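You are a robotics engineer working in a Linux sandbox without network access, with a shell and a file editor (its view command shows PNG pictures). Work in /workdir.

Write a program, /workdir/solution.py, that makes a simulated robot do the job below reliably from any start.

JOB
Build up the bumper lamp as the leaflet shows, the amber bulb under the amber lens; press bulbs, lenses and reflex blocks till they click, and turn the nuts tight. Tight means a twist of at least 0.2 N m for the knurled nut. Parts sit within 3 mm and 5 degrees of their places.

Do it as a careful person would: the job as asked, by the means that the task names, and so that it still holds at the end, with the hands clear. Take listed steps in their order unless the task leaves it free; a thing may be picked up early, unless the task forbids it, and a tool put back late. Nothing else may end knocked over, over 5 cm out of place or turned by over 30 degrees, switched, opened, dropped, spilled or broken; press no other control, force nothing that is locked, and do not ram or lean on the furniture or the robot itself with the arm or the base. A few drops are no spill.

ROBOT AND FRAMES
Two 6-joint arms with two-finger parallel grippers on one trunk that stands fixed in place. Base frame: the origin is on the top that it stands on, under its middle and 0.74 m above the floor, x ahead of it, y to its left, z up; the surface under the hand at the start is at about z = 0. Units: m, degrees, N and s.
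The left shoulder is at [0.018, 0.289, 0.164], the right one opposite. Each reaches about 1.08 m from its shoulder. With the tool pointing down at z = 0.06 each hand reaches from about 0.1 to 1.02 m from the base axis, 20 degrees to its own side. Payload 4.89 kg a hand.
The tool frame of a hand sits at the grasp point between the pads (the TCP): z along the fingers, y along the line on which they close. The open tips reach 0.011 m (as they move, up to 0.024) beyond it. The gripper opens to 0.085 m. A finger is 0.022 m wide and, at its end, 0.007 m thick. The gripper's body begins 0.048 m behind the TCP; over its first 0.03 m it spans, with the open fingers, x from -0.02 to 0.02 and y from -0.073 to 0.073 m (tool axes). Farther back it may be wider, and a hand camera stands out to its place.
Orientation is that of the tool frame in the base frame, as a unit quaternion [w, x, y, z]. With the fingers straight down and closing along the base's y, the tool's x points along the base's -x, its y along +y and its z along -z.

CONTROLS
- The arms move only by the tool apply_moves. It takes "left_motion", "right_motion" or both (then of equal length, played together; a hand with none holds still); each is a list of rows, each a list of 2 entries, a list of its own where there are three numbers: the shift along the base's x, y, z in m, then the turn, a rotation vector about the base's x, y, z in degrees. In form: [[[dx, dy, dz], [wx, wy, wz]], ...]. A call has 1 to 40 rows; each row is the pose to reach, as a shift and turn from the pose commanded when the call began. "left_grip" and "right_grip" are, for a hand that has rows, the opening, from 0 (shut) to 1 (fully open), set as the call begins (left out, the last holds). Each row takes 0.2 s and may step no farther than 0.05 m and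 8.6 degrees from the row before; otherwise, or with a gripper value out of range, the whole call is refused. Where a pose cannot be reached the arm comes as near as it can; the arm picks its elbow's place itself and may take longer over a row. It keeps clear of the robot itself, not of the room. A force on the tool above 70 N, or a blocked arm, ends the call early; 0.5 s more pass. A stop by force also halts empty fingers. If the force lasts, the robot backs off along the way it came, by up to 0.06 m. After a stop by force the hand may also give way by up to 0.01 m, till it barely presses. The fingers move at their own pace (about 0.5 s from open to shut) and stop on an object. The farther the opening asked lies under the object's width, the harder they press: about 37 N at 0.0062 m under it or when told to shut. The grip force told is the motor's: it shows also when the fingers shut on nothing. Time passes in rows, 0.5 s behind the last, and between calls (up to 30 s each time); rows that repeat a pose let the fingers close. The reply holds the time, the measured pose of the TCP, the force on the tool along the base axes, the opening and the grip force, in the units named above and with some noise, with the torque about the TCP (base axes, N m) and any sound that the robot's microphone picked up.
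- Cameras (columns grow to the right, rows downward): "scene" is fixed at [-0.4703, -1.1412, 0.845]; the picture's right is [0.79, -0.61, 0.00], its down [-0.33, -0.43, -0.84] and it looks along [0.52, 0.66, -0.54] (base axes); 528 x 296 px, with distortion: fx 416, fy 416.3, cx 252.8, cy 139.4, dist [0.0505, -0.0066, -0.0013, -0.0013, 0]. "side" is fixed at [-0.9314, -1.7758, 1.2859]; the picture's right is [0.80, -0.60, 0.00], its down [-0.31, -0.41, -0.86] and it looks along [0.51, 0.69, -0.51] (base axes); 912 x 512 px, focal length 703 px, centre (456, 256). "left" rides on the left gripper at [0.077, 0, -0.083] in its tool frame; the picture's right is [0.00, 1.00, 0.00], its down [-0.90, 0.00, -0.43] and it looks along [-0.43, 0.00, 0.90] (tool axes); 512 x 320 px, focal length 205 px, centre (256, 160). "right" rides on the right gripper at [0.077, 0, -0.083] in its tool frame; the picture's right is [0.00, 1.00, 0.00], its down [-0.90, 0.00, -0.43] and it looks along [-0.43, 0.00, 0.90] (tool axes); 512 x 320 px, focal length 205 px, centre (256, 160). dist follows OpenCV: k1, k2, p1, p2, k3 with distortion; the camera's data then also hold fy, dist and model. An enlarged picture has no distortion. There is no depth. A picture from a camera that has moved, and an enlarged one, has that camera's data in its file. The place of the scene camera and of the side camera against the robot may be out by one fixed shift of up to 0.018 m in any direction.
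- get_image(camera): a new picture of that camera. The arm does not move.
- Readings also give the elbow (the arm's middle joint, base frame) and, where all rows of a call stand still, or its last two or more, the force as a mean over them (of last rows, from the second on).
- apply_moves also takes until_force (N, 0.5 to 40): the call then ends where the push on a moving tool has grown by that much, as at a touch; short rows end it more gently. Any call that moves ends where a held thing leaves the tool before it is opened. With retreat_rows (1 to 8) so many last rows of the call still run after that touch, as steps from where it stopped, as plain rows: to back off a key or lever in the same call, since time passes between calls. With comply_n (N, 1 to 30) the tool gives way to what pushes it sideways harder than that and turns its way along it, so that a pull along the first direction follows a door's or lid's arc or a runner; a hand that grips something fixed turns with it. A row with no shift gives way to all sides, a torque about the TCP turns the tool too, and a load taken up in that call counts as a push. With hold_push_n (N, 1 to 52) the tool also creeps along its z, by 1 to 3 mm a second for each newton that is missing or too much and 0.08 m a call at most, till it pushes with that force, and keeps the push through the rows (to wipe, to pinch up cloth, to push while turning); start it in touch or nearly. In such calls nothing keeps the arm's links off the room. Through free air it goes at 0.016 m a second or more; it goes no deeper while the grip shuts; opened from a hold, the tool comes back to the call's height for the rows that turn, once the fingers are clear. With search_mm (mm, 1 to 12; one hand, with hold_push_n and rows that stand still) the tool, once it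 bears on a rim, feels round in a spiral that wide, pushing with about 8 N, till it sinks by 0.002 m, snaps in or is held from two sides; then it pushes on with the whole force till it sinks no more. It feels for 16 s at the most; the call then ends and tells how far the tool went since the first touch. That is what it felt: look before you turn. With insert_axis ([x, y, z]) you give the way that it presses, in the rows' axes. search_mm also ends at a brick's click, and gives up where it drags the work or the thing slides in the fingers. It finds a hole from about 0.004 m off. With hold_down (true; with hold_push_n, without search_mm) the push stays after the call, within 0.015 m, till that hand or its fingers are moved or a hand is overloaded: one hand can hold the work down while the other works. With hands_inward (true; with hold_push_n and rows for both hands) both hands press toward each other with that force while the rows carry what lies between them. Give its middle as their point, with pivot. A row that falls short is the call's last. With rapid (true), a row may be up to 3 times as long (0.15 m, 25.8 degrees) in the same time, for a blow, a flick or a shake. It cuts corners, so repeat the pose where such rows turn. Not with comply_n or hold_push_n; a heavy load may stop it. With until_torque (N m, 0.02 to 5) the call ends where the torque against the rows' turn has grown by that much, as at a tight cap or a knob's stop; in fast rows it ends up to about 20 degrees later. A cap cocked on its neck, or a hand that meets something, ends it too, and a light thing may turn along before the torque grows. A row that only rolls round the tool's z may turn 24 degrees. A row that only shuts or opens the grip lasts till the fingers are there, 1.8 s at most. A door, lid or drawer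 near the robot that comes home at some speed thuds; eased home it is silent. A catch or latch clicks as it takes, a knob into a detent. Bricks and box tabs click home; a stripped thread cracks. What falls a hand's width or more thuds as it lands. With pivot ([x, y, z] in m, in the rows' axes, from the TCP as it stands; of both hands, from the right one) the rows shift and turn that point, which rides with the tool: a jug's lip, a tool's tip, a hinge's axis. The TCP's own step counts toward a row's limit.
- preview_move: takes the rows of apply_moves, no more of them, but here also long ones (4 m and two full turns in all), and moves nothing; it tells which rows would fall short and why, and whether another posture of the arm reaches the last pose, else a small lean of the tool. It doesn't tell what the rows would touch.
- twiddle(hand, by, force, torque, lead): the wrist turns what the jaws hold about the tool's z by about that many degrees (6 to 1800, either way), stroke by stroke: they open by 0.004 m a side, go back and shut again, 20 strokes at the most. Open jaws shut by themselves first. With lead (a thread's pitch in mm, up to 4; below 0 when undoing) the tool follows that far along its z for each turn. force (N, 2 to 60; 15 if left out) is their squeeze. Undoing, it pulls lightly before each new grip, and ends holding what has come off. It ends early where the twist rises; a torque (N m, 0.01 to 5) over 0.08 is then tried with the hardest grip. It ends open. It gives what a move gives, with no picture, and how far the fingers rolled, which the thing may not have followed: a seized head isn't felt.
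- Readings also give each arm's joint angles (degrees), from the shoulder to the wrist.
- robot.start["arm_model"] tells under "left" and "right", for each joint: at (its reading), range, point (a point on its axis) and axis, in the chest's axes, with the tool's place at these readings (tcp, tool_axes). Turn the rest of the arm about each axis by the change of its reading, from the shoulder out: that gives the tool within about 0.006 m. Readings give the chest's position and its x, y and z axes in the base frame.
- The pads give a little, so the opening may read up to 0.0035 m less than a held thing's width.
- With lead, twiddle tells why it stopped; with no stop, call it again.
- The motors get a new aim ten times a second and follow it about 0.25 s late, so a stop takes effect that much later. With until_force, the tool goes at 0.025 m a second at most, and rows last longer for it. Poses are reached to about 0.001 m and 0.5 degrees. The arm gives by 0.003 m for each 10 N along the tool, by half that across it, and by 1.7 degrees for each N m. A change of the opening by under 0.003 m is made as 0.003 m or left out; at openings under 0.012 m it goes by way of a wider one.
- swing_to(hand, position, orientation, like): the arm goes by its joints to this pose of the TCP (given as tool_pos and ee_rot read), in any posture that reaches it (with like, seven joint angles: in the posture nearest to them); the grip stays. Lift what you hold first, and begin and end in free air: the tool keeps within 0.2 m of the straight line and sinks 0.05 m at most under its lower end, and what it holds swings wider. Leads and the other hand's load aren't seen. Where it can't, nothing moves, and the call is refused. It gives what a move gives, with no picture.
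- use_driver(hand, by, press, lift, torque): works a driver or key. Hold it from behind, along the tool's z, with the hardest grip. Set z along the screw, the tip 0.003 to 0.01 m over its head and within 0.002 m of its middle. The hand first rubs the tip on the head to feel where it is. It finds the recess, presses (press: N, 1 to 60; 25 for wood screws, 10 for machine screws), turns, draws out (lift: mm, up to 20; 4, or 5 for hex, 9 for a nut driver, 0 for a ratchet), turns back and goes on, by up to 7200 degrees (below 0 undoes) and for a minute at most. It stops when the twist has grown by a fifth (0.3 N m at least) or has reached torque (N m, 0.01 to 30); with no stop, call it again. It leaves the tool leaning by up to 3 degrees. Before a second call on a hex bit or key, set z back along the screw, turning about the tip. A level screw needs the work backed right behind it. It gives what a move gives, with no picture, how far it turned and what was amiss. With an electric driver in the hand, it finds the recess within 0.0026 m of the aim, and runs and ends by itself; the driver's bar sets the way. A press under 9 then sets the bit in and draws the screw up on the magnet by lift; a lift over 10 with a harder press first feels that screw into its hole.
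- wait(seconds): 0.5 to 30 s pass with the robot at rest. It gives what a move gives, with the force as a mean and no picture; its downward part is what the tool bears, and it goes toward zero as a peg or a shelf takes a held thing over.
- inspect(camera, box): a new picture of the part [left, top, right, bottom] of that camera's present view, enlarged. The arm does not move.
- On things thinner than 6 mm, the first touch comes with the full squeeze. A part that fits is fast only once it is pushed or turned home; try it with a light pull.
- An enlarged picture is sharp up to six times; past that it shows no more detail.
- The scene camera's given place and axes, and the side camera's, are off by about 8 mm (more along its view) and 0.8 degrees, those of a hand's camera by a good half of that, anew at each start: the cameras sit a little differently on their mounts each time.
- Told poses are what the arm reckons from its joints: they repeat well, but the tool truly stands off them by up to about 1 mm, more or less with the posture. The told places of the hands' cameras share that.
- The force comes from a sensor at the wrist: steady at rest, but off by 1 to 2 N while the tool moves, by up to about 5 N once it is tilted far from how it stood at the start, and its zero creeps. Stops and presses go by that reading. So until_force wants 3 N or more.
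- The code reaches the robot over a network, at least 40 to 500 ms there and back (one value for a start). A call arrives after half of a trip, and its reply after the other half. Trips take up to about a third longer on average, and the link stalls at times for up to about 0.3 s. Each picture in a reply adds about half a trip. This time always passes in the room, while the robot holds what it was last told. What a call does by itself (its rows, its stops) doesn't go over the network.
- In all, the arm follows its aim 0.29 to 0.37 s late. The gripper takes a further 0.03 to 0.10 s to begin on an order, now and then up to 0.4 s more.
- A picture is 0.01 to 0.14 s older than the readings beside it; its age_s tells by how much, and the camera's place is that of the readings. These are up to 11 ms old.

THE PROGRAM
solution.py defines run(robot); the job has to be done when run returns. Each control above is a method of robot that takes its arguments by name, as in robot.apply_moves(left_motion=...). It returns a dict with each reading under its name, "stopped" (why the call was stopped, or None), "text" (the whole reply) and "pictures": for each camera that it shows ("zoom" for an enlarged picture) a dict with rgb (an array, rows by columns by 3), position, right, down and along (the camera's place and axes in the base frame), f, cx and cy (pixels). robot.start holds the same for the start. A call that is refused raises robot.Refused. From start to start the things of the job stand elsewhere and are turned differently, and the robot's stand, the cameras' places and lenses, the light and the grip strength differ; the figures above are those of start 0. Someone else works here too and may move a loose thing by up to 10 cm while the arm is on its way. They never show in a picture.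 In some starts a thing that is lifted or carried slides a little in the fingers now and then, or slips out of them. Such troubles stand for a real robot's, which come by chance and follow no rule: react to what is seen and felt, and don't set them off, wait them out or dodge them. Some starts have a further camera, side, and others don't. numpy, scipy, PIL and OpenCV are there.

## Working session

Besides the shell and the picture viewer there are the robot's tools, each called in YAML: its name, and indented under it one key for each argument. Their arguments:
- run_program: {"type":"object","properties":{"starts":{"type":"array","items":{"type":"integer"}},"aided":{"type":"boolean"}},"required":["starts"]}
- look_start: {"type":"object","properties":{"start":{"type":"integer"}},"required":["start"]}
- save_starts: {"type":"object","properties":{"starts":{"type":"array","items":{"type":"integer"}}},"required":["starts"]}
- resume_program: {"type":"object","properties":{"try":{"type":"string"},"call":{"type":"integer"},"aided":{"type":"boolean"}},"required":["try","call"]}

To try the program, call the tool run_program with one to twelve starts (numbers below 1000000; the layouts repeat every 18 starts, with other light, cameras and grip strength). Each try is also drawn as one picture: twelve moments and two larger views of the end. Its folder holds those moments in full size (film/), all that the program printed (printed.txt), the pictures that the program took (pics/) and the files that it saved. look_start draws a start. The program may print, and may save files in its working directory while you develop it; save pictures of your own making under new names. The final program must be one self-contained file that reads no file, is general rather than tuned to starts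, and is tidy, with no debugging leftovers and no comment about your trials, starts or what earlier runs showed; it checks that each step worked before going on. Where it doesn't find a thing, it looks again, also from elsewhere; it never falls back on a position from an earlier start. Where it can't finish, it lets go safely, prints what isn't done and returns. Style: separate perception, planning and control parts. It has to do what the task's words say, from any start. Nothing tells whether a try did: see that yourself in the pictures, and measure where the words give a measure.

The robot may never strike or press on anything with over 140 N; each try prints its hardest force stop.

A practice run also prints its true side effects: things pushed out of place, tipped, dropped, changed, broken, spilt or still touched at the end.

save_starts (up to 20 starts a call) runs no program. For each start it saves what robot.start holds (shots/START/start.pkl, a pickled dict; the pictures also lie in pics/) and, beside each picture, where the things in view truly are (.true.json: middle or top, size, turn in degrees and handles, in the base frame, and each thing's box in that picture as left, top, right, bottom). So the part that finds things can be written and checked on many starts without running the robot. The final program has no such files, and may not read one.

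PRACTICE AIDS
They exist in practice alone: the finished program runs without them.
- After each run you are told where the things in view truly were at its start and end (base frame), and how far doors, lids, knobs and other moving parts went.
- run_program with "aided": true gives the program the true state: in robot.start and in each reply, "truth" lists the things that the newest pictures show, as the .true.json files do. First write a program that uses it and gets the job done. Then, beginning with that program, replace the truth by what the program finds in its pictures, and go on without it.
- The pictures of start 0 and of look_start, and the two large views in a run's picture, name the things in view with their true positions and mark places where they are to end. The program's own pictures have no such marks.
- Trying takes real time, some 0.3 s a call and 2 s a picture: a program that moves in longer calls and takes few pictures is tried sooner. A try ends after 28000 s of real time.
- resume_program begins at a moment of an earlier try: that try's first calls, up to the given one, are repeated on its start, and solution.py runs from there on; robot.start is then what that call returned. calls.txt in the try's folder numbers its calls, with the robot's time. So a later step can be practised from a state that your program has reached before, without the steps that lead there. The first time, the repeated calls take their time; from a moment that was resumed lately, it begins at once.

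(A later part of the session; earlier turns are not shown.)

```bash
cd /workdir && cat src/55_grasp.py src/60_control.py
```

```text
# ======================================================================================
# Planning: grasps, and setting a part down on the way to take it anew
# ======================================================================================

FINGER_PLAY, TIGHT_PLAY, HOVER, SAG = 0.006, 0.003, 0.05, 0.012
SLANTS = [quarter + slant for quarter in (0, 90, 180, 270) for slant in (0, 20, 35, 40, 45, 50, 55, 70)]


@dataclass(eq=False)
class Grasp:
    """The tool's pose in the part's frame, the width between the pads, and how poor the hold is."""
    tool: np.ndarray
    width: float
    cost: float = 0.0
    play: float = FINGER_PLAY

    @property
    def opening(self):
        return min(FULL_OPENING, self.width + 2 * self.play)

    @property
    def from_top(self):
        return self.tool[2, 2] < -0.96


@dataclass(eq=False)
class Seat:
    """A place in the housing, x along it in millimetres, and the kind of part that goes there."""
    kind: Kind
    x: float

    def poses(self, housing):
        """The part's poses when it is home; they differ by the part's symmetry."""
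        home = housing @ shift(self.x * MM, 0, FITTINGS[self.kind].height * MM)
        return [home @ turn(Z, yaw) for yaw in range(0, 360, 30 if self.kind is NUT else 180)]

    def goals(self, housing):
        """Where the hand may let go of the part, each pose with its cost."""
        return [(raised(home, short * MM), 0.3 * k) for home in self.poses(housing)
                for k, short in enumerate(FITTINGS[self.kind].let_go)]


@dataclass
class Leg:
    """One carry: an arm takes the part by a grasp to a place, which is its seat or a spot on the bench."""
    arm: "Arm"
    grasp: Grasp
    place: np.ndarray
    final: bool
    cost: float


def withdrawn(tools, distance):
    """Tool poses moved off a part: as nearly upwards as the pads' faces allow."""
    closing, out = tools[..., :3, 1], np.array(tools)
    out[..., :3, 3] += distance * unit(Z - closing * closing[..., 2:])
    return out


def both_ways(tips, approach, closing, width, cost=0.0):
    """The two grasps that bring the fingertips' middle to a point."""
    return [Grasp(pose(np.c_[np.cross(y, approach), y, approach], tips - fingertip(width) * approach), width, cost)
            for y in (closing, -closing)]


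def bulb_grasps(thing):
    """By the glass, with the pads upright as the bulb lies and the fingers leaning towards its dome."""
    up, grasps = upper_side(thing.pose), []
    for slant in (-55, -45, -35, -20, 0, 20, 35, 40, 45, 50, 55, 60, 70, 90):
        sin, cos = np.sin(np.radians(slant)), np.cos(np.radians(slant))
        tips = np.clip(PAD_HALF_WIDTH * abs(sin) - 0.0082, -0.006, 0.001) * up
        grasps += both_ways(tips + (0.0075 - 0.003 * sin) * Z, -sin * Z - cos * up, np.cross(Z, up), 0.02)
        grasps += both_ways(tips, sin * np.cross(Z, up) - cos * up, Z, 0.042, 5)
    return grasps


def nut_grasps(thing):
    grasps = []
    for across in ring(1, 0, 12) if abs(thing.pose[2, 2]) > 0.96 else [upper_side(thing.pose)]:
        for slant in (0, 20, 40, 45, 50, 90):
            sin, cos = np.sin(np.radians(slant)), np.cos(np.radians(slant))
            tips = (PAD_HALF_WIDTH * sin - 0.004) * cos * Z
            grasps += both_ways(tips, sin * -across - cos * Z, np.cross(Z, across), 0.0255, slant / 40)
    return grasps


def bezel_grasps():
    """Across the frame or else by one rail; so far from the middle that the camera sees the window's end."""
    across = [both_ways(np.array([x, 0, -0.003]), -Z, Y, 0.058, (x / 0.04) ** 2) for x in (0.035, 0.06, 0.09)]
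    rails = [both_ways(np.array([0.035, y, -0.003]), -Z, Y, 0.0065, 3) for y in (-0.0257, 0.0257)]
    outward = [grasp for pair in across + rails for grasp in pair if grasp.tool[0, 0] > 0]
    return outward + [Grasp(turn(Z, 180) @ grasp.tool, grasp.width, grasp.cost) for grasp in outward]


def grasps_for(thing):
    kind = thing.kind
    if kind in BULBS:
        return bulb_grasps(thing)
    if kind is NUT:
        return nut_grasps(thing)
    if kind is BEZEL:
        return bezel_grasps()
    grasps = []
    for closing, width in zip(np.eye(3), 2 * kind.half):
        for slant in SLANTS:
            approach = turn(closing, slant)[:3, :3] @ np.roll(closing, 1)
            grasps += both_ways(np.zeros(3), approach, closing, width, 0.3 * bool(slant % 90))
    if kind is REFLECTOR:
        grasps += both_ways(-0.0015 * Z, -Z, Y, 0.035, -0.3)
    if kind is BLOCK:
        grasps += [grasp for x in (-0.005, 0.005) for grasp in both_ways(x * X + 0.001 * Z, -Z, Y, 0.0432)]
    return grasps


def tight_grasps(thing):
    """Shallower and off-centre grasps with little play, for a part that lies close to other things."""
    size = np.median(thing.kind.half)
    offsets = [(0, 0), (0, 0.35)] + [(side, back) for side in (-0.45, 0.45) for back in (0, 0.35)]
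    return [Grasp(grasp.tool @ shift(side * size, 0, -back * size), grasp.width, grasp.cost + 3 + abs(side) + 2 * back,
                  TIGHT_PLAY)
            for grasp in grasps_for(thing) if (thing.pose @ grasp.tool)[2, 2] < -0.45 for side, back in offsets]


def load_balls(kind, grasp):
    """Balls in the tool frame that make up a held part, also for when it slides down between the pads."""
    radius, points = 0.003, []
    for at, half in kind.boxes:
        ticks = [np.linspace(radius - h, h - radius, int(2 * h / 0.02) + 2) for h in half]
        points.append(carry(inverse(grasp.tool) @ at, list(itertools.product(*ticks))))
    points = np.concatenate(points)
    return np.pad(np.r_[points, points + SAG * Z], ((0, 0), (0, 1)), constant_values=radius)


def as_set_down(thing, grasp):
    """The thing, turned so as to tell which side will be up on the bench: of an upright bulb, that of the hand."""
    upright_bulb = thing.kind in BULBS and thing.pose[2, 2] > 0.9
    return Thing(thing.kind, DOWN @ inverse(grasp.tool)) if upright_bulb else thing


def low_camera(tools):
    """The cost of taking a part with the camera on the hand's low side, from where it judges poorly."""
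    return 3 * np.clip(-tools[..., 2, 0], 0, 1)


class Planner:
    """Finds the cheapest chains of carries that bring a part to its seat."""

    EXTRA_CARRY, DEAR_CARRY = 8.0, 14.0

    def __init__(self, rig):
        self.rig, self.world = rig, rig.world

    def costs(self, thing, places, grasps, least=0.004):
        """How awkward each (arm, place, grasp) is; infinite where it cannot be done."""
        tools = np.array(places)[:, None] @ [grasp.tool for grasp in grasps]
        openings = np.array([grasp.opening for grasp in grasps])
        lean, tip = np.degrees(np.arccos(np.clip(-tools[..., 2, 2], -1, 1))), np.abs(tools[..., 2, 1])
        own = (lean / 45) ** 2 + 10 * tip ** 2 + [grasp.cost for grasp in grasps]
        costs = np.tile(np.where((lean < 62) & (tip < 0.75), own, np.inf), (2, 1, 1))
        for arm, table in zip(self.rig.arms, costs):
            space = self.rig.space(arm, [thing])
            for opening, height in itertools.product(np.unique(openings), (0.003, HOVER)):
                balls = hand_balls(opening)
                balls[balls[:, 3] > 0.005, 3] += 0.003
                chosen = np.isfinite(table) & (openings == opening)
                things, robot = space.room(withdrawn(tools[chosen], height), balls)
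                table[chosen] += np.where((things > 0) & (robot > least),
                                          20 * np.exp(-things / 0.002) + 4 * np.exp(-robot / 0.005), np.inf)
            table += 1.5 * np.linalg.norm(tools[..., :2, 3] - arm.chain.base[:2], axis=-1) ** 2
        return costs

    def blindness(self):
        """For each arm, the cost of working at the housing, which cannot be done without a camera."""
        return np.array([[0.0 if arm.sees else np.inf] for arm in self.rig.arms])

    def spots(self, thing, count):
        """Roomy places on the bench: towards the housing, between the arms, and beside the part."""
        grid = MAP_POINTS[::5, ::5].reshape(-1, 3) + 0.005 * Z
        grid = grid[box_distance(grid, self.world.bench()) < -0.06]
        boxes = self.world.boxes([thing]) + [(shift(spot), np.full(3, 0.035)) for spot in self.world.unclear]
        room = np.min([box_distance(grid, box) for box in boxes], axis=0)
        room -= np.hypot(*thing.kind.half[:2])
        feet = np.min([np.linalg.norm(grid[:, :2] - arm.chain.base[:2], axis=1) for arm in self.rig.arms], axis=0)
        feet = np.minimum(feet, np.linalg.norm(grid[:, :2], axis=1) + 0.1)
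        merit = np.where(room > 0.015, 8 * np.minimum(room, 0.07) + 3 * np.minimum(feet, 0.3), -np.inf)
        housing, between = self.world.housing.at, np.array([0.3, 0, 0])
        spots = []
        for anchor in ((thing.at + housing) / 2, between, thing.at, between, housing)[:count]:
            if np.isfinite(merit.max()):
                spots.append(grid[np.argmax(merit - 1.5 * np.linalg.norm(grid - anchor, axis=1))] * [1, 1, 0])
                merit[np.linalg.norm(grid - spots[-1], axis=1) < 0.1] = -np.inf
        return spots

    def stops(self, thing, grasp, count):
        """Poses in which the part can be left on the bench."""
        kind, rests = thing.kind, [laid_flat(thing.kind, as_set_down(thing, grasp).pose)]
        if kind not in BULBS and rests[0][2, 2] < 0.9:
            rests.append(shift(kind.half[2] * Z))
        if kind not in BULBS and (thing.pose[2, 2] < -0.5 or np.abs(thing.pose[2, :3]).max() < 0.9):
            rests += [rest @ turn(Z, flip) for rest in kind.rests[1:3] for flip in (0, 180)]
        return [shift(spot) @ turn(Z, yaw) @ rest
                for spot in self.spots(thing, count) for rest in rests for yaw in range(0, 360, 30)]

    def leg_to_bench(self, arm, thing, grasp):
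        """The easiest carry that gets a held part out of the hand."""
        stops = self.stops(thing, grasp, 5)
        costs = self.costs(thing, stops, [grasp])[self.rig.arms.index(arm), :, 0] if stops else [np.inf]
        if np.isinf(min(costs)):
            raise NoWay(f"there is no room for the {thing.kind.name}")
        return Leg(arm, grasp, stops[np.argmin(costs)], False, min(costs))

    def fits_there(self, arm, thing, place, grasp):
        return np.isfinite(self.costs(thing, [place], [grasp])[self.rig.arms.index(arm)]).all()

    def top_touches(self, thing):
        """(arm, tool pose) for the ways to put shut fingertips on a part in its seat, the best first."""
        top = thing.kind.half[2] * Z
        grasps = [grasp for closing in ring(1, 0, 8)[:4] for grasp in both_ways(top, -Z, closing, 0.0)]
        costs = self.costs(thing, [thing.pose], grasps)[:, 0]
        costs += self.blindness() + [[2.0 * (arm is not self.rig.working)] for arm in self.rig.arms]
        return [(self.rig.arms[a], thing.pose @ grasps[g].tool)
                for a, g in sorted(zip(*np.nonzero(np.isfinite(costs))), key=lambda index: costs[index])]

    def best_leg(self, thing, seat, held=None, by_bench=False):
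        """The first carry of the best way to the seat, or None. held is the arm and the grasp that hold the part."""
        if held:
            first = np.array([[0.0 if arm is held[0] else np.inf] for arm in self.rig.arms])
            return self._best_leg(thing, seat, [held[1]], first, by_bench)
        legs = []
        for grasps in (grasps_for(thing), tight_grasps(thing)):
            if grasps and all(leg.cost > 3 * self.EXTRA_CARRY for leg in legs):
                first = self.costs(thing, [thing.pose], grasps, -0.025)[:, 0]
                first += low_camera(thing.pose @ [grasp.tool for grasp in grasps])
                chosen = np.argsort(first.min(axis=0))[:min(200, np.isfinite(first).any(axis=0).sum())]
                leg = len(chosen) and self._best_leg(thing, seat, [grasps[g] for g in chosen], first[:, chosen], by_bench)
                legs += [leg] if leg else []
        return min(legs, key=lambda leg: leg.cost, default=None)

    def _best_leg(self, thing, seat, starts, first, by_bench):
        """first holds the cost for each arm of having the part in each of the starting grasps."""
        places, extra = map(list, zip(*seat.goals(self.world.housing.pose)))
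        seat_count = len(places)

        def seating(grasps):
            costs = self.costs(thing, places[:seat_count], grasps) + (self.blindness() + extra)[..., None]
            return costs + [0 if grasp.from_top or thing.kind in BULBS else np.inf for grasp in grasps]

        totals = direct = first[:, None] + seating(starts) + (np.inf if by_bench else 0)
        for count, enough in ((2, self.DEAR_CARRY), (5, np.inf)):
            if totals.min() < enough or not (stops := self.stops(thing, starts[0], count)):
                break
            grasps = grasps_for(as_set_down(thing, starts[0]))
            there, final = self.costs(thing, stops, grasps), seating(grasps).min(axis=1, keepdims=True)
            taking = there + low_camera(np.array(stops)[:, None] @ [grasp.tool for grasp in grasps])
            detour = np.linalg.norm(np.array(stops)[:, :3, 3] - thing.at, axis=1) + self.EXTRA_CARRY
            onward = final
            for _ in range(3):
                rest = (taking + onward).min(axis=(0, 2)) + detour
                onward = np.minimum(final, (there + rest[:, None]).min(axis=1, keepdims=True))
            places = places[:seat_count] + stops
            totals = np.concatenate([direct, first[:, None] + self.costs(thing, stops, starts) + rest[:, None]], axis=1)
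        a, p, g = np.unravel_index(np.argmin(totals), totals.shape)
        return Leg(self.rig.arms[a], starts[g], places[p], p < seat_count, totals.min()) if totals.min() < np.inf else None


# ======================================================================================
# Control
# ======================================================================================

ROW_STRIDE, ROW_SWING, ROWS_PER_CALL = 0.045, 8.0, 40
WAITING_JOINTS = np.array([-150.0, -10, 108, 98, 90, 0])


class Arm:
    """One arm with its gripper and camera."""

    def __init__(self, robot, hand, readings):
        self.robot, self.hand, self.readings = robot, hand, readings
        self.chain = Chain(robot.start["arm_model"][hand], robot.start["chest position"])
        self.aim = self.tool
        self.grip, self.housing = self.opening, None  # the housing's pose as this arm's camera sees it
        self.trail, self.barred = [], []  # the postures that it came by, and those to which no way was found
        self.bumps = []  # where the tool stood when the arm met something unforeseen
        self.camera_fix, self.focal = np.eye(4), robot.start["pictures"][hand]["f"]
        self.sees = not is_blank(robot.start["pictures"][hand]["rgb"])  # a blind arm only fetches for the other
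        self.side = self.chain.mirror[1]
        self.waiting_pose = self.chain.tool(WAITING_JOINTS)[0]

    def mirrored(self, x, y, z, yaw, lean):
        """A pose given for the left arm, as this arm takes it."""
        return tool_at([x, self.side * y, z], self.side * yaw, lean)

    @property
    def tool(self):
        w, x, y, z = self.readings[self.hand + "_ee_rot"]
        return pose(Rotation.from_quat([x, y, z, w]).as_matrix(), self.readings[self.hand + "_tool_pos"])

    @property
    def joints(self):
        return np.delete(np.array(self.readings[self.hand + "_joint angles"], float), 2)

    @property
    def opening(self):
        return self.readings[self.hand + "_opening"]

    @property
    def force(self):
        return np.array(self.readings[self.hand + "_force"])

    def bar(self, tool):
        """Keeps plans away from a tool pose."""
        self.barred.append(self.chain.joints(tool)[0])

    def grips(self, width):
        return -0.004 < self.opening - width < 0.003 and self.readings[self.hand + "_finger_force"] > 5

    def read(self, reply):
        self.readings.update(reply)
        self.readings["sounds"] += str(reply.get("heard", "")) + " "
        return reply

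    def rows(self, poses):
        steps = np.array([step_between(self.aim, p) for p in poses])
        for k in range(1, len(steps)):
            angle = np.linalg.norm(steps[k, 3:])
            if angle > 90 and steps[k, 3:] @ steps[k - 1, 3:] < 0:
                steps[k, 3:] *= 1 - 360 / angle
        return [[step[:3].tolist(), step[3:].tolist()] for step in steps]

    def play(self, poses, grip=None, **options):
        """Runs one call through the poses. The aim is what the next call's rows start from."""
        if grip is not None:
            self.grip = grip
            options[self.hand + "_grip"] = float(np.clip(grip / FULL_OPENING, 0, 1))
        try:
            reply = self.read(self.robot.apply_moves(**{self.hand + "_motion": self.rows(poses)}, **options))
        except self.robot.Refused as refusal:
            self.aim = self.tool
            raise Trouble(f"a move of the {self.hand} arm was refused: {refusal}") from None
        if "hold_push_n" in options or "the measured one" in str(reply["stopped"]):
            self.aim = self.tool
        elif reply["stopped"]:
            way = [p for a, b in zip([self.aim] + poses, poses) for p in line_of_poses(a, b, 0.0002, 0.5)]
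            self.aim = min(way, key=lambda p: np.dot(gap_between(p, self.tool), [1, 0.0005]))
        else:
            self.aim = poses[-1]
        return reply

    def follow(self, poses, grip=None):
        """Moves through free air. If it meets something there, it goes a little way back."""
        while poses:
            count = 1
            while count < min(len(poses), ROWS_PER_CALL) and gap_between(self.aim, poses[count])[1] < 160:
                count += 1
            way = [self.aim] + poses[:count]
            stopped = self.play(way[1:], grip)["stopped"]
            poses, grip = poses[count:], None
            if stopped and "held thing" in stopped:
                raise Trouble(f"the {self.hand} hand lost what it held")
            if stopped:
                self.bumps.append(self.tool[:3, 3])
                self.retrace(way)
                raise Trouble(f"the {self.hand} arm was {stopped}")
            lag = step_between(self.aim, self.tool)
            if np.linalg.norm(lag[:3]) > 0.006 or np.linalg.norm(lag[3:]) > 3:
                self.aim = self.tool
                raise Trouble(f"the {self.hand} arm fell short by {np.linalg.norm(lag[:3]):.3f} m")
            self.aim = nudge(self.aim, 0.3 * lag)

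    def retrace(self, way):
        """Goes back by a few of the poses along which the tool has come."""
        here = np.argmin([np.dot(gap_between(p, self.tool), [1, 0.005]) for p in way])
        back = [self.aim] + way[max(0, here - 4):max(1, here)][::-1]
        self.play([p for a, b in zip(back, back[1:]) for p in line_of_poses(a, b, ROW_STRIDE, ROW_SWING)])

    def go(self, target, grip=None, stride=ROW_STRIDE):
        self.follow(line_of_poses(self.aim, target, stride, ROW_SWING), grip)

    def aim_for(self, target):
        """The aim that takes the tool to the target, allowing for how it stands off its aim now."""
        return nudge(self.aim, step_between(self.tool, target))

    def feel(self, target, force, stride):
        """Moves straight to the target, but stops where the push has grown by force. Tells whether it touched."""
        poses = line_of_poses(self.aim, self.aim_for(target), stride, 2)
        return any(self.play(poses[k:k + ROWS_PER_CALL], until_force=force)["stopped"]
                   for k in range(0, len(poses), ROWS_PER_CALL))

        self.play([self.aim], opening)

    def rise(self, height, grip=None):
        self.go(raised(self.aim, height), grip)

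    def back_off(self, height):
        """Rises as well as it can, such as out of a push, under which the tool stood off its aim."""
        self.play(line_of_poses(self.aim, raised(self.aim, height), ROW_STRIDE, ROW_SWING))
        self.aim = self.tool

    def twiddle(self, **options):
        reply = self.read(self.robot.twiddle(hand=self.hand, **options))
        self.aim, self.grip = self.tool, self.opening
        return reply

    def along(self, way):
        """Tool poses, one a row, that take the arm through the listed joint angles."""
        fine = np.concatenate([np.linspace(a, b, int(np.max(np.abs(b - a)) / 0.5) + 2)[1:]
                               for a, b in zip(way, way[1:])])
        tools, ends = self.chain.tool(fine), {tuple(joints) for joints in way}
        poses, last, last_joints = [], self.aim, way[0]
        for k, tool in enumerate(tools[:-1]):
            far, angle = gap_between(last, tools[k + 1])
            if (far > ROW_STRIDE or angle > ROW_SWING or tuple(fine[k]) in ends
                    or np.max(np.abs(fine[k + 1] - last_joints)) > 10):
                poses.append(tool)
                last, last_joints = tool, fine[k]
        return poses + [tools[-1]]

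    def in_reach(self, poses):
        picked = np.unique(np.linspace(0, len(poses) - 1, ROWS_PER_CALL).round().astype(int))
        rows = self.rows(poses)
        reply = self.robot.preview_move(**{self.hand + "_motion": [rows[k] for k in picked]})
        return "fall short" not in reply["text"]
```

```bash
cd /workdir && cat src/65_rig.py src/70_scout.py
```

```text
class Rig:
    """Both arms and the ways to move and look with them. One arm works while the other waits aside."""

    def __init__(self, robot, world):
        self.robot, self.world, self.readings = robot, world, dict(robot.start, sounds="")
        self.arms = [Arm(robot, hand, self.readings) for hand in HANDS]
        self.seeing_arms = [arm for arm in self.arms if arm.sees]
        self.working = None

    def other(self, arm):
        return self.arms[1 - self.arms.index(arm)]

    def arm_of(self, picture):
        return self.arms[HANDS.index(picture.hand)]

    def clicks(self):
        """How many parts have been heard to snap in, less those heard to pop out."""
        return self.readings["sounds"].count("snap") - self.readings["sounds"].count("pop")

    def as_seen_by(self, arm, at):
        """A pose at the housing, allowing for how that arm stands off its readings there."""
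        return arm.housing @ inverse(self.world.housing.pose) @ at

    def space(self, arm, without=(), planned=True):
        """The arm's free space: with the other arm where it is, or where it is planned to wait."""
        other = self.other(arm)
        joints = WAITING_JOINTS if planned else other.joints
        bumps = [(shift(*at[:2], 0), np.array([0.03, 0.03, at[2] + 0.02])) for at in arm.bumps]
        return Space(arm.chain, other.chain, joints, self.world.boxes(without) + bumps, arm.barred)

    def drive(self, arm, target, grip=None, load=np.zeros((0, 4)), without=(), onward=()):
        """Takes the tool to a pose by a free way. Near the robot itself, that and the onward poses are previewed."""
        balls = np.r_[hand_balls(arm.opening), hand_balls(arm.opening if grip is None else grip), load]
        space, goal = self.space(arm, without, False), arm.chain.joints(target)[0]
        way = None if np.isnan(goal[0]) else space.route(arm.joints, goal, balls, arm.trail)
        poses = way and arm.along(way)
        close = space.room([target, *onward], balls)[1].min() < 0.007
        if way is None or (close and not arm.in_reach(poses + list(onward))):
            raise NoWay(f"no free way for the {arm.hand} arm")
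        arm.follow(poses, grip)
        arm.trail += way

    def stand_aside(self, arm):
        try:
            if gap_between(arm.tool, arm.waiting_pose)[0] > 0.01:
                self.drive(arm, arm.waiting_pose)
        except NoWay:
            raise Trouble(f"the {arm.hand} arm is hemmed in") from None

    def travel(self, arm, target, **options):
        self.stand_aside(self.other(arm))
        self.working = arm
        self.drive(arm, target, **options)

    def rods(self, arm, joints, other_joints):
        other = self.other(arm)
        groups = [[part[0] if part.ndim == 3 else part for part in a.chain.rods(q)]
                  for a, q in ((arm, joints), (other, other_joints))]
        return [np.concatenate(part) for part in zip(*groups, hand_rods(other.chain.tool(other_joints)[0]), MAST_RODS)]

    def view(self, arm, joints):
        """What the arm's camera would see from a posture."""
        tool, rods = arm.chain.tool(joints)[0], self.rods(arm, joints, WAITING_JOINTS)
        return View(tool @ CAMERA_MOUNT @ arm.camera_fix, arm.focal, tool, FULL_OPENING, rods)

    def viewpoints(self, arm, points, distance, directions, without=(), share=0.85):
        """Those poses for (yaw, pitch) directions that the arm can take and that show that share of the points."""
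        tools = [viewpoint(np.mean(points, axis=0), distance, *direction) for direction in directions]
        things, robot = self.space(arm).room(tools, hand_balls(FULL_OPENING))
        others = self.world.others(*without)
        for tool, fine in zip(tools, (things > 0.015) & (robot > 0.005)):
            if fine and self.view(arm, arm.chain.joints(tool)[0]).shows(points, others).mean() > share:
                yield tool

    def picture(self, arm, around=None):
        """A picture from the arm's camera; enlarged to the points, if any are given."""
        if around is None:
            data = self.robot.get_image(camera=arm.hand)["pictures"][arm.hand]
        else:
            view = View(arm.tool @ CAMERA_MOUNT @ arm.camera_fix, arm.focal, arm.tool, arm.opening, None)
            pixels = view.project(around).clip(0, WIDE_SIZE)
            low, high = pixels.min(axis=0), pixels.max(axis=0)
            size = WIDE_SIZE * np.clip(np.max((high - low) / WIDE_SIZE), 1 / 6, 0.99)
            low = np.clip((low + high - size) / 2, 0, WIDE_SIZE - size)
            box = np.r_[low, low + size].round().astype(int).tolist()
            data = self.robot.inspect(camera=arm.hand, box=box)["pictures"]["zoom"]
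        rods = self.rods(arm, arm.joints, self.other(arm).joints)
        return Picture(data, arm.camera_fix, arm.hand, arm.tool, arm.opening, rods)


SURVEY_POSES = (((0.36, 0.14, 0.34, 0, 30), (0.42, 0.16, 0.34, 0, -3), (0.42, 0.56, 0.34, 0, -3),
                 (0.36, 0.62, 0.34, 0, 30), (0.22, 0.82, 0.33, 70, 22)),
                ((0.3, -0.05, 0.34, -30, 28), (0.36, 0.36, 0.34, -20, 15), (0.36, 0.76, 0.33, -30, 20),
                 (0.08, 0.8, 0.3, 80, 25)))
ACROSS_POSES = ((0.2, -0.28, 0.34, 0, 10), (0.36, -0.28, 0.34, 30, 20), (0.44, -0.36, 0.34, -120, -30))
HOUSING_VIEWS = ((0, 0), (0, 32), (55, 22), (-55, 22), (90, 35), (-90, 35), (0, -20), (30, 30), (-30, 30),
                 (120, 25), (-120, 25))
ALL_ROUND = [(yaw, pitch) for pitch in (22, 8, 35) for yaw in (0, 35, -35, 70, -70, 110, -110, 150, -150)]
PLAIN_FACE, PATTERNED_FACE = 0.0025, 0.012


def views_unlike(sights):
    """The directions to look from, those first that differ from the earlier lines of sight."""
    def likeness(direction):
        other = turn(Z, direction[0])[:3, :3] @ turn(Y, -direction[1])[:3, :3] @ -Z
        return -min([30] + [angle_between(other, sight) for sight in sights])

    return sorted(ALL_ROUND, key=likeness)


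class Scout:
    """Looks about with the hands' cameras and keeps the world up to date."""

    def __init__(self, rig):
        self.rig, self.world = rig, rig.world

    def wide_pictures(self, stations):
        """Wide pictures from those of the (arm, tool pose) stations that can be reached."""
        pictures = []
        for arm, tool in sorted(stations, key=lambda s: -gap_between(s[0].tool, s[0].waiting_pose)[0]):
            try:
                self.rig.travel(arm, tool, grip=FULL_OPENING)
            except Trouble:
                continue
            pictures.append(self.rig.picture(arm))
        return pictures

    def survey_pictures(self, poses):
        arms = self.rig.seeing_arms
        poses += ACROSS_POSES * (len(arms) == 1)
        return self.wide_pictures([(arm, arm.mirrored(*values)) for arm in arms for values in poses])

    def explore(self):
        """Finds the housing and the leaflet, calibrates the cameras, then finds all the rest."""
        world, pictures = self.world, []
        if not self.rig.seeing_arms:
            raise Trouble("neither hand's camera shows anything")
        for poses in SURVEY_POSES:
            pictures += self.survey_pictures(poses)
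            survey = Survey(pictures, world.bench())
            fits = [survey.find(kind, []) for kind in (HOUSING, LEAFLET)]
            if all(fit and fit.score > 0.4 for fit in fits):
                break
        else:
            raise Trouble("the housing or the leaflet was not found")
        world.housing = Thing(HOUSING, fits[0].pose)
        world.things = [world.housing, Thing(LEAFLET, fits[1].pose)]
        world.unexplored = world.unexplored[1:] + [world.low_stock()]
        for arm in self.rig.seeing_arms[::-1]:
            self.calibrate(arm)
        for picture in pictures:
            picture.pose = picture.told @ self.rig.arm_of(picture).camera_fix
        survey = Survey(pictures, world.bench())
        world.things = [world.housing]
        for kind in (LEAFLET, BEZEL) + PROPS:
            self.add_large(survey, kind)
        self.identify(survey)
        world.unexplored = [] if world.loose(PARTS_BOX) else [world.low_stock()]
        world.first_pictures, world.first_things = pictures, [Thing(thing.kind, thing.pose) for thing in world.things]

    def add_large(self, survey, kind):
        fit = survey.find(kind, self.world.things, [0.004, 0.004, 0.004, 2, 6, 5] if kind is BEZEL else ON_BENCH)
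        note(kind.name, fit and (round(fit.score, 2), to_step(fit.pose)))
        if fit and fit.score > 0.3:
            self.world.things.append(Thing(kind, fit.pose))

    def calibrate(self, arm):
        housing, pictures = self.world.housing, []
        points = carry(housing.pose, rectangle(0.11, 0.045, 0.03))
        for tool in self.rig.viewpoints(arm, points, 0.24, HOUSING_VIEWS, [housing]):
            self.rig.travel(arm, tool)
            pictures.append(self.rig.picture(arm, carry(housing.pose, corners([0.125, 0.055, 0.015], 0.02 * Z))))
            if len(pictures) >= 6:
                fix, at, agreeing = camera_fix(pictures, housing.pose)
                note("calibration", arm.hand, to_step(fix), to_step(at), agreeing)
                keep("calibration", pictures)
                if agreeing >= 5:
                    arm.camera_fix, arm.housing, housing.pose = fix, at, at
                    for picture in pictures:
                        picture.pose = picture.told @ fix
                    self.world.bay_colours = strip_colours(pictures, at)
                    note(self.world.bay_colours)
                    return
        raise Trouble(f"the {arm.hand} camera could not be calibrated")

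    def go_and_see(self, points, distance, directions=ALL_ROUND, without=(), arms=None, share=0.85):
        """Takes a camera to where it shows that share of the points. Tells whether it got there."""
        middle = np.mean(points, axis=0)
        for arm in arms or sorted(self.rig.seeing_arms, key=lambda arm: np.linalg.norm(arm.tool[:2, 3] - middle[:2])):
            for tool in itertools.islice(self.rig.viewpoints(arm, points, distance, directions, without, share), 3):
                try:
                    self.rig.travel(arm, tool, grip=FULL_OPENING)
                    return True
                except Trouble:
                    continue
        return False

    def get_in_sight(self, spot, distance, directions):
        """Takes a camera to where it shows a spot: well if it can, else in part, else from afar."""
        points, flatter = spot + ring(0.012, 0.008, 8), [(yaw, pitch + 15) for yaw, pitch in directions]
        return (self.go_and_see(points, distance, directions)
                or self.go_and_see(points, distance, directions, share=0.45)
                or self.go_and_see(points, 1.4 * distance, flatter, share=0.45))

    def identify(self, survey, centre=None):
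        """Looks closely at the survey's spots, or at those round a centre, until no part is missing."""
        world, visited = self.world, []
        if BEZEL in world.missing():
            self.add_large(survey, BEZEL)
        while set(world.missing()) - {BEZEL}:
            spots = [spot for spot in survey.spots(world.things)
                     if not world.in_stock(spot) and all(np.linalg.norm(spot - other) > 0.015 for other in visited)
                     and (centre is None or np.linalg.norm(spot - centre) < 0.16)][:len(world.missing()) + 4]
            if not spots:
                return
            visited.append(next((spot for spot in spots if self.sees_well(spot)), spots[0]))
            self.examine(visited[-1])

    def sees_well(self, spot):
        arm = self.rig.working
        view = self.rig.view(arm, arm.joints)
        return (arm.sees and angle_between(view.eye - spot, Z) < 42 and arm.opening > FULL_OPENING - 0.005
                and view.shows(spot + ring(0.04, 0.01, 8), self.world.things).mean() > 0.9)

    def examine(self, spot, sought=None):
        """Notes the part that lies at a spot. Where one look leaves doubt, or a kind is sought, it looks again."""
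        world, pictures, guesses, best = self.world, [], [], None
        for distance, enough in ((0.32, 0.65), (0.25, 0.52), (0.25, 0.48)):
            directions = views_unlike([spot - picture.eye for picture in pictures])
            in_view = not pictures and self.sees_well(spot)
            if not in_view and not self.get_in_sight(spot, distance, directions):
                break
            pictures.append(self.rig.picture(self.rig.working, spot + corners([0.048, 0.048, 0.015])))
            find = recognise(pictures[-1], spot, world.small_kinds(), world.things, world.bench())
            note("spot", spot, find and (find.thing.kind.name, find.likeness, find.seen, find.thing.pose))
            keep("spot", pictures[-1:], spot=spot, sought=sought and sought.name, known=[(t.kind.name, t.pose) for t in world.things])
            if find and find.likeness > 0.33:
                guesses.append(find)
            if not guesses and not sought:
                return
            best = find if len(pictures) == 1 else cross_checked(guesses, pictures, world.things, world.bench())
            if len(pictures) > 1:
                note("cross", best and (best.thing.kind.name, best.likeness, best.seen, best.thing.pose))
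            if best and best.seen > 0.75 and best.likeness > enough:
                return world.add(best.thing)
            if best and (best.likeness > 0.5 or not sought):
                spot = best.thing.at
        if len(pictures) > 1:
            kind = sought or likeliest(guesses).thing.kind
            best = likeliest([best, recognise_fallen(pictures, spot, kind, world.things, world.bench())])
        note("fallen", best and (best.thing.kind.name, best.likeness, best.seen, best.thing.pose))
        if best and best.likeness > 0.5:
            world.add(best.thing)
        elif guesses:
            world.unclear.append(spot)

    def find_again(self, thing):
        """Looks for a part that is not where it was thought to be: near there first, then everywhere."""
        world, kind = self.world, thing.kind
        world.things.remove(thing)
        centre = on_top(thing.at, world.things) + 0.012 * Z
        if kind is BEZEL:
            self.find_bezel(thing.pose, centre)
        elif self.go_and_see(centre + ring(0.03, 0.02, 8), 0.36):
            self.identify(Survey([self.rig.picture(self.rig.working)], world.bench()), centre)
        self.search_changes(kind, centre)
        self.search_bench(kind)

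    def find_bezel(self, last, centre):
        pictures = []
        for _ in range(3):
            directions = views_unlike([centre - picture.eye for picture in pictures])
            if self.go_and_see(centre + ring(0.06, 0.04, 8), 0.36, directions):
                pictures.append(self.rig.picture(self.rig.working))
        fit = pictures and fallen_bezel(pictures, last, self.world.things)
        keep("bezel", pictures, last=last, known=[(t.kind.name, t.pose) for t in self.world.things])
        note("fallen bezel", fit and (fit.score, fit.seen, fit.pose))
        if fit and fit.merit > 0.4:
            self.world.add(Thing(BEZEL, fit.pose))

    def search_changes(self, kind, centre):
        """Takes the first wide pictures anew, those nearest to a place first, and looks where they have changed."""
        world, pictures, visited = self.world, [], []
        if kind is BEZEL or kind not in world.missing():
            return
        order = sorted(world.first_pictures, key=lambda p: angle_between(centre - p.eye, p.pose[:3, 2] - Z)
                       + 40 * (1 - p.shows(centre + ring(0.05, 0, 12)).mean()))
        for group in (order[:3], order[3:]):
            pictures += self.wide_pictures([(self.rig.arm_of(picture), picture.tool) for picture in group])
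            earlier = [min(order, key=lambda old: np.dot(gap_between(old.pose, p.pose), [1, 0.01])) for p in pictures]
            spots = Survey(pictures, world.bench()).new_spots(kind, world.things, earlier, world.first_things)
            note("changes", spots)
            keep("change", pictures + earlier, kind=kind.name, centre=centre, known=[(t.kind.name, t.pose) for t in world.things], then=[(t.kind.name, t.pose) for t in world.first_things])
            for spot in spots[:3] + [centre]:
                if not world.in_stock(spot) and all(np.linalg.norm(spot - other) > 0.012 for other in visited):
                    visited.append(spot)
                    self.examine(spot, kind)
                if kind not in world.missing():
                    return

    def search_bench(self, kind):
        pictures = []
        for poses in SURVEY_POSES:
            if kind in self.world.missing():
                pictures += self.survey_pictures(poses)
                self.identify(Survey(pictures, self.world.bench()))

    def find_top(self, thing):
        """Tells a part's top from its bottom by the pattern on it, and turns its pose to match."""
        ripples = {}
        for end in (1, -1):
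            facing = end * thing.pose[:3, 2]
            if facing[2] < -0.5 or ripples.get(1, 0) > PATTERNED_FACE:
                continue
            yaw = np.degrees(np.arctan2(-facing[1], -facing[0]))
            sideways = [(yaw + side, pitch) for side in (0, 25, -25, 45, -45) for pitch in (45, 35)]
            face = face_points(thing, end, 0.008).reshape(-1, 3)
            if self.go_and_see(face, 0.2, ALL_ROUND if facing[2] > 0.5 else sideways, [thing]):
                picture = self.rig.picture(self.rig.working, thing.corners(0.012))
                self.refit(thing, picture)
                ripples[end] = ripple(picture, thing, end)
                note("ripple", thing.kind.name, end, ripples[end])
                keep("end", [picture], kind=thing.kind.name, at=thing.pose, e=end)
        if ripples.get(-1, PLAIN_FACE) > ripples.get(1, PLAIN_FACE):
            thing.pose = thing.pose @ turn(Y, 180)
        thing.top_known = bool(ripples)

    def side_pictures(self, thing, arm):
        """A picture of a lying bulb from its side, if the arm can get one."""
        heading = np.degrees(np.arctan2(thing.pose[1, 2], thing.pose[0, 2]))
        directions = [(heading + side + off, pitch) for pitch in (48, 35) for off in (0, 25, -25) for side in (90, -90)]
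        found = self.go_and_see(thing.skin()[::20], 0.18, directions, [thing], [arm])
        return [self.rig.picture(arm, thing.corners(0.012))] if found else []

    def refit(self, thing, picture, earlier=()):
        """Takes the pose of a loose part from a new picture, and from earlier ones where they agree with it."""
        kind, others = thing.kind, self.world.others(thing)
        fit = settled_fit(kind, thing.pose, [picture], others)
        if fit.merit < 0.65:
            poses = [nudge(thing.pose, np.r_[0, 0, 0, yaw * Z]) for yaw in range(-15, 16, 5)]
            starts = scan_edges(kind.shape, poses, level_grid(0.01, 0.0015), [picture], [picture.open_pixels()], 2)
            fit = best_fit([fit] + [settled_fit(kind, at, [picture], others) for at in starts])
        keep("refit", [picture], kind=thing.kind.name, at=fit.pose, start=thing.pose, known=[(t.kind.name, t.pose) for t in others])
        note("refit", thing.kind.name, fit.score, fit.seen, step_between(thing.pose, fit.pose))
        if fit.merit < 0.42:
            raise Lost(thing, "is not where it was")
        if earlier:
            joint = settled_fit(kind, fit.pose, [*earlier, picture], others)
            keep("side", earlier, kind=thing.kind.name, at=joint.pose, start=fit.pose, known=[(t.kind.name, t.pose) for t in others])
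            note("joint", joint.score, joint.seen, step_between(fit.pose, joint.pose))
            fit = joint if joint.merit > fit.merit - 0.2 else fit
        thing.pose = fit.pose

    def check_seat(self, thing):
        """Makes sure by a picture that a part which was left in its seat stands there."""
        arm = self.rig.working
        home = self.rig.as_seen_by(arm, thing.pose)
        picture = self.rig.picture(arm, thing.corners(0.012))
        others = [other for other in self.world.others(thing) if other.fitted or other.kind is HOUSING]
        fit = fit_edges(thing.kind.shape.in_any_light(), home, [picture], [0.0015, 0.0015, 0.002, 3, 3, 3], 3 * MM, others)
        keep("seated", [picture], kind=thing.kind.name, at=fit.pose, start=home, known=[(t.kind.name, t.pose) for t in others])
        note("seated", fit.score, fit.seen, step_between(home, fit.pose))
        far, angle = gap_between(home, fit.pose)
        if fit.score < 0.4 or far > 0.007 or angle > 8:
            raise Lost(thing, "does not stand in its seat")
```

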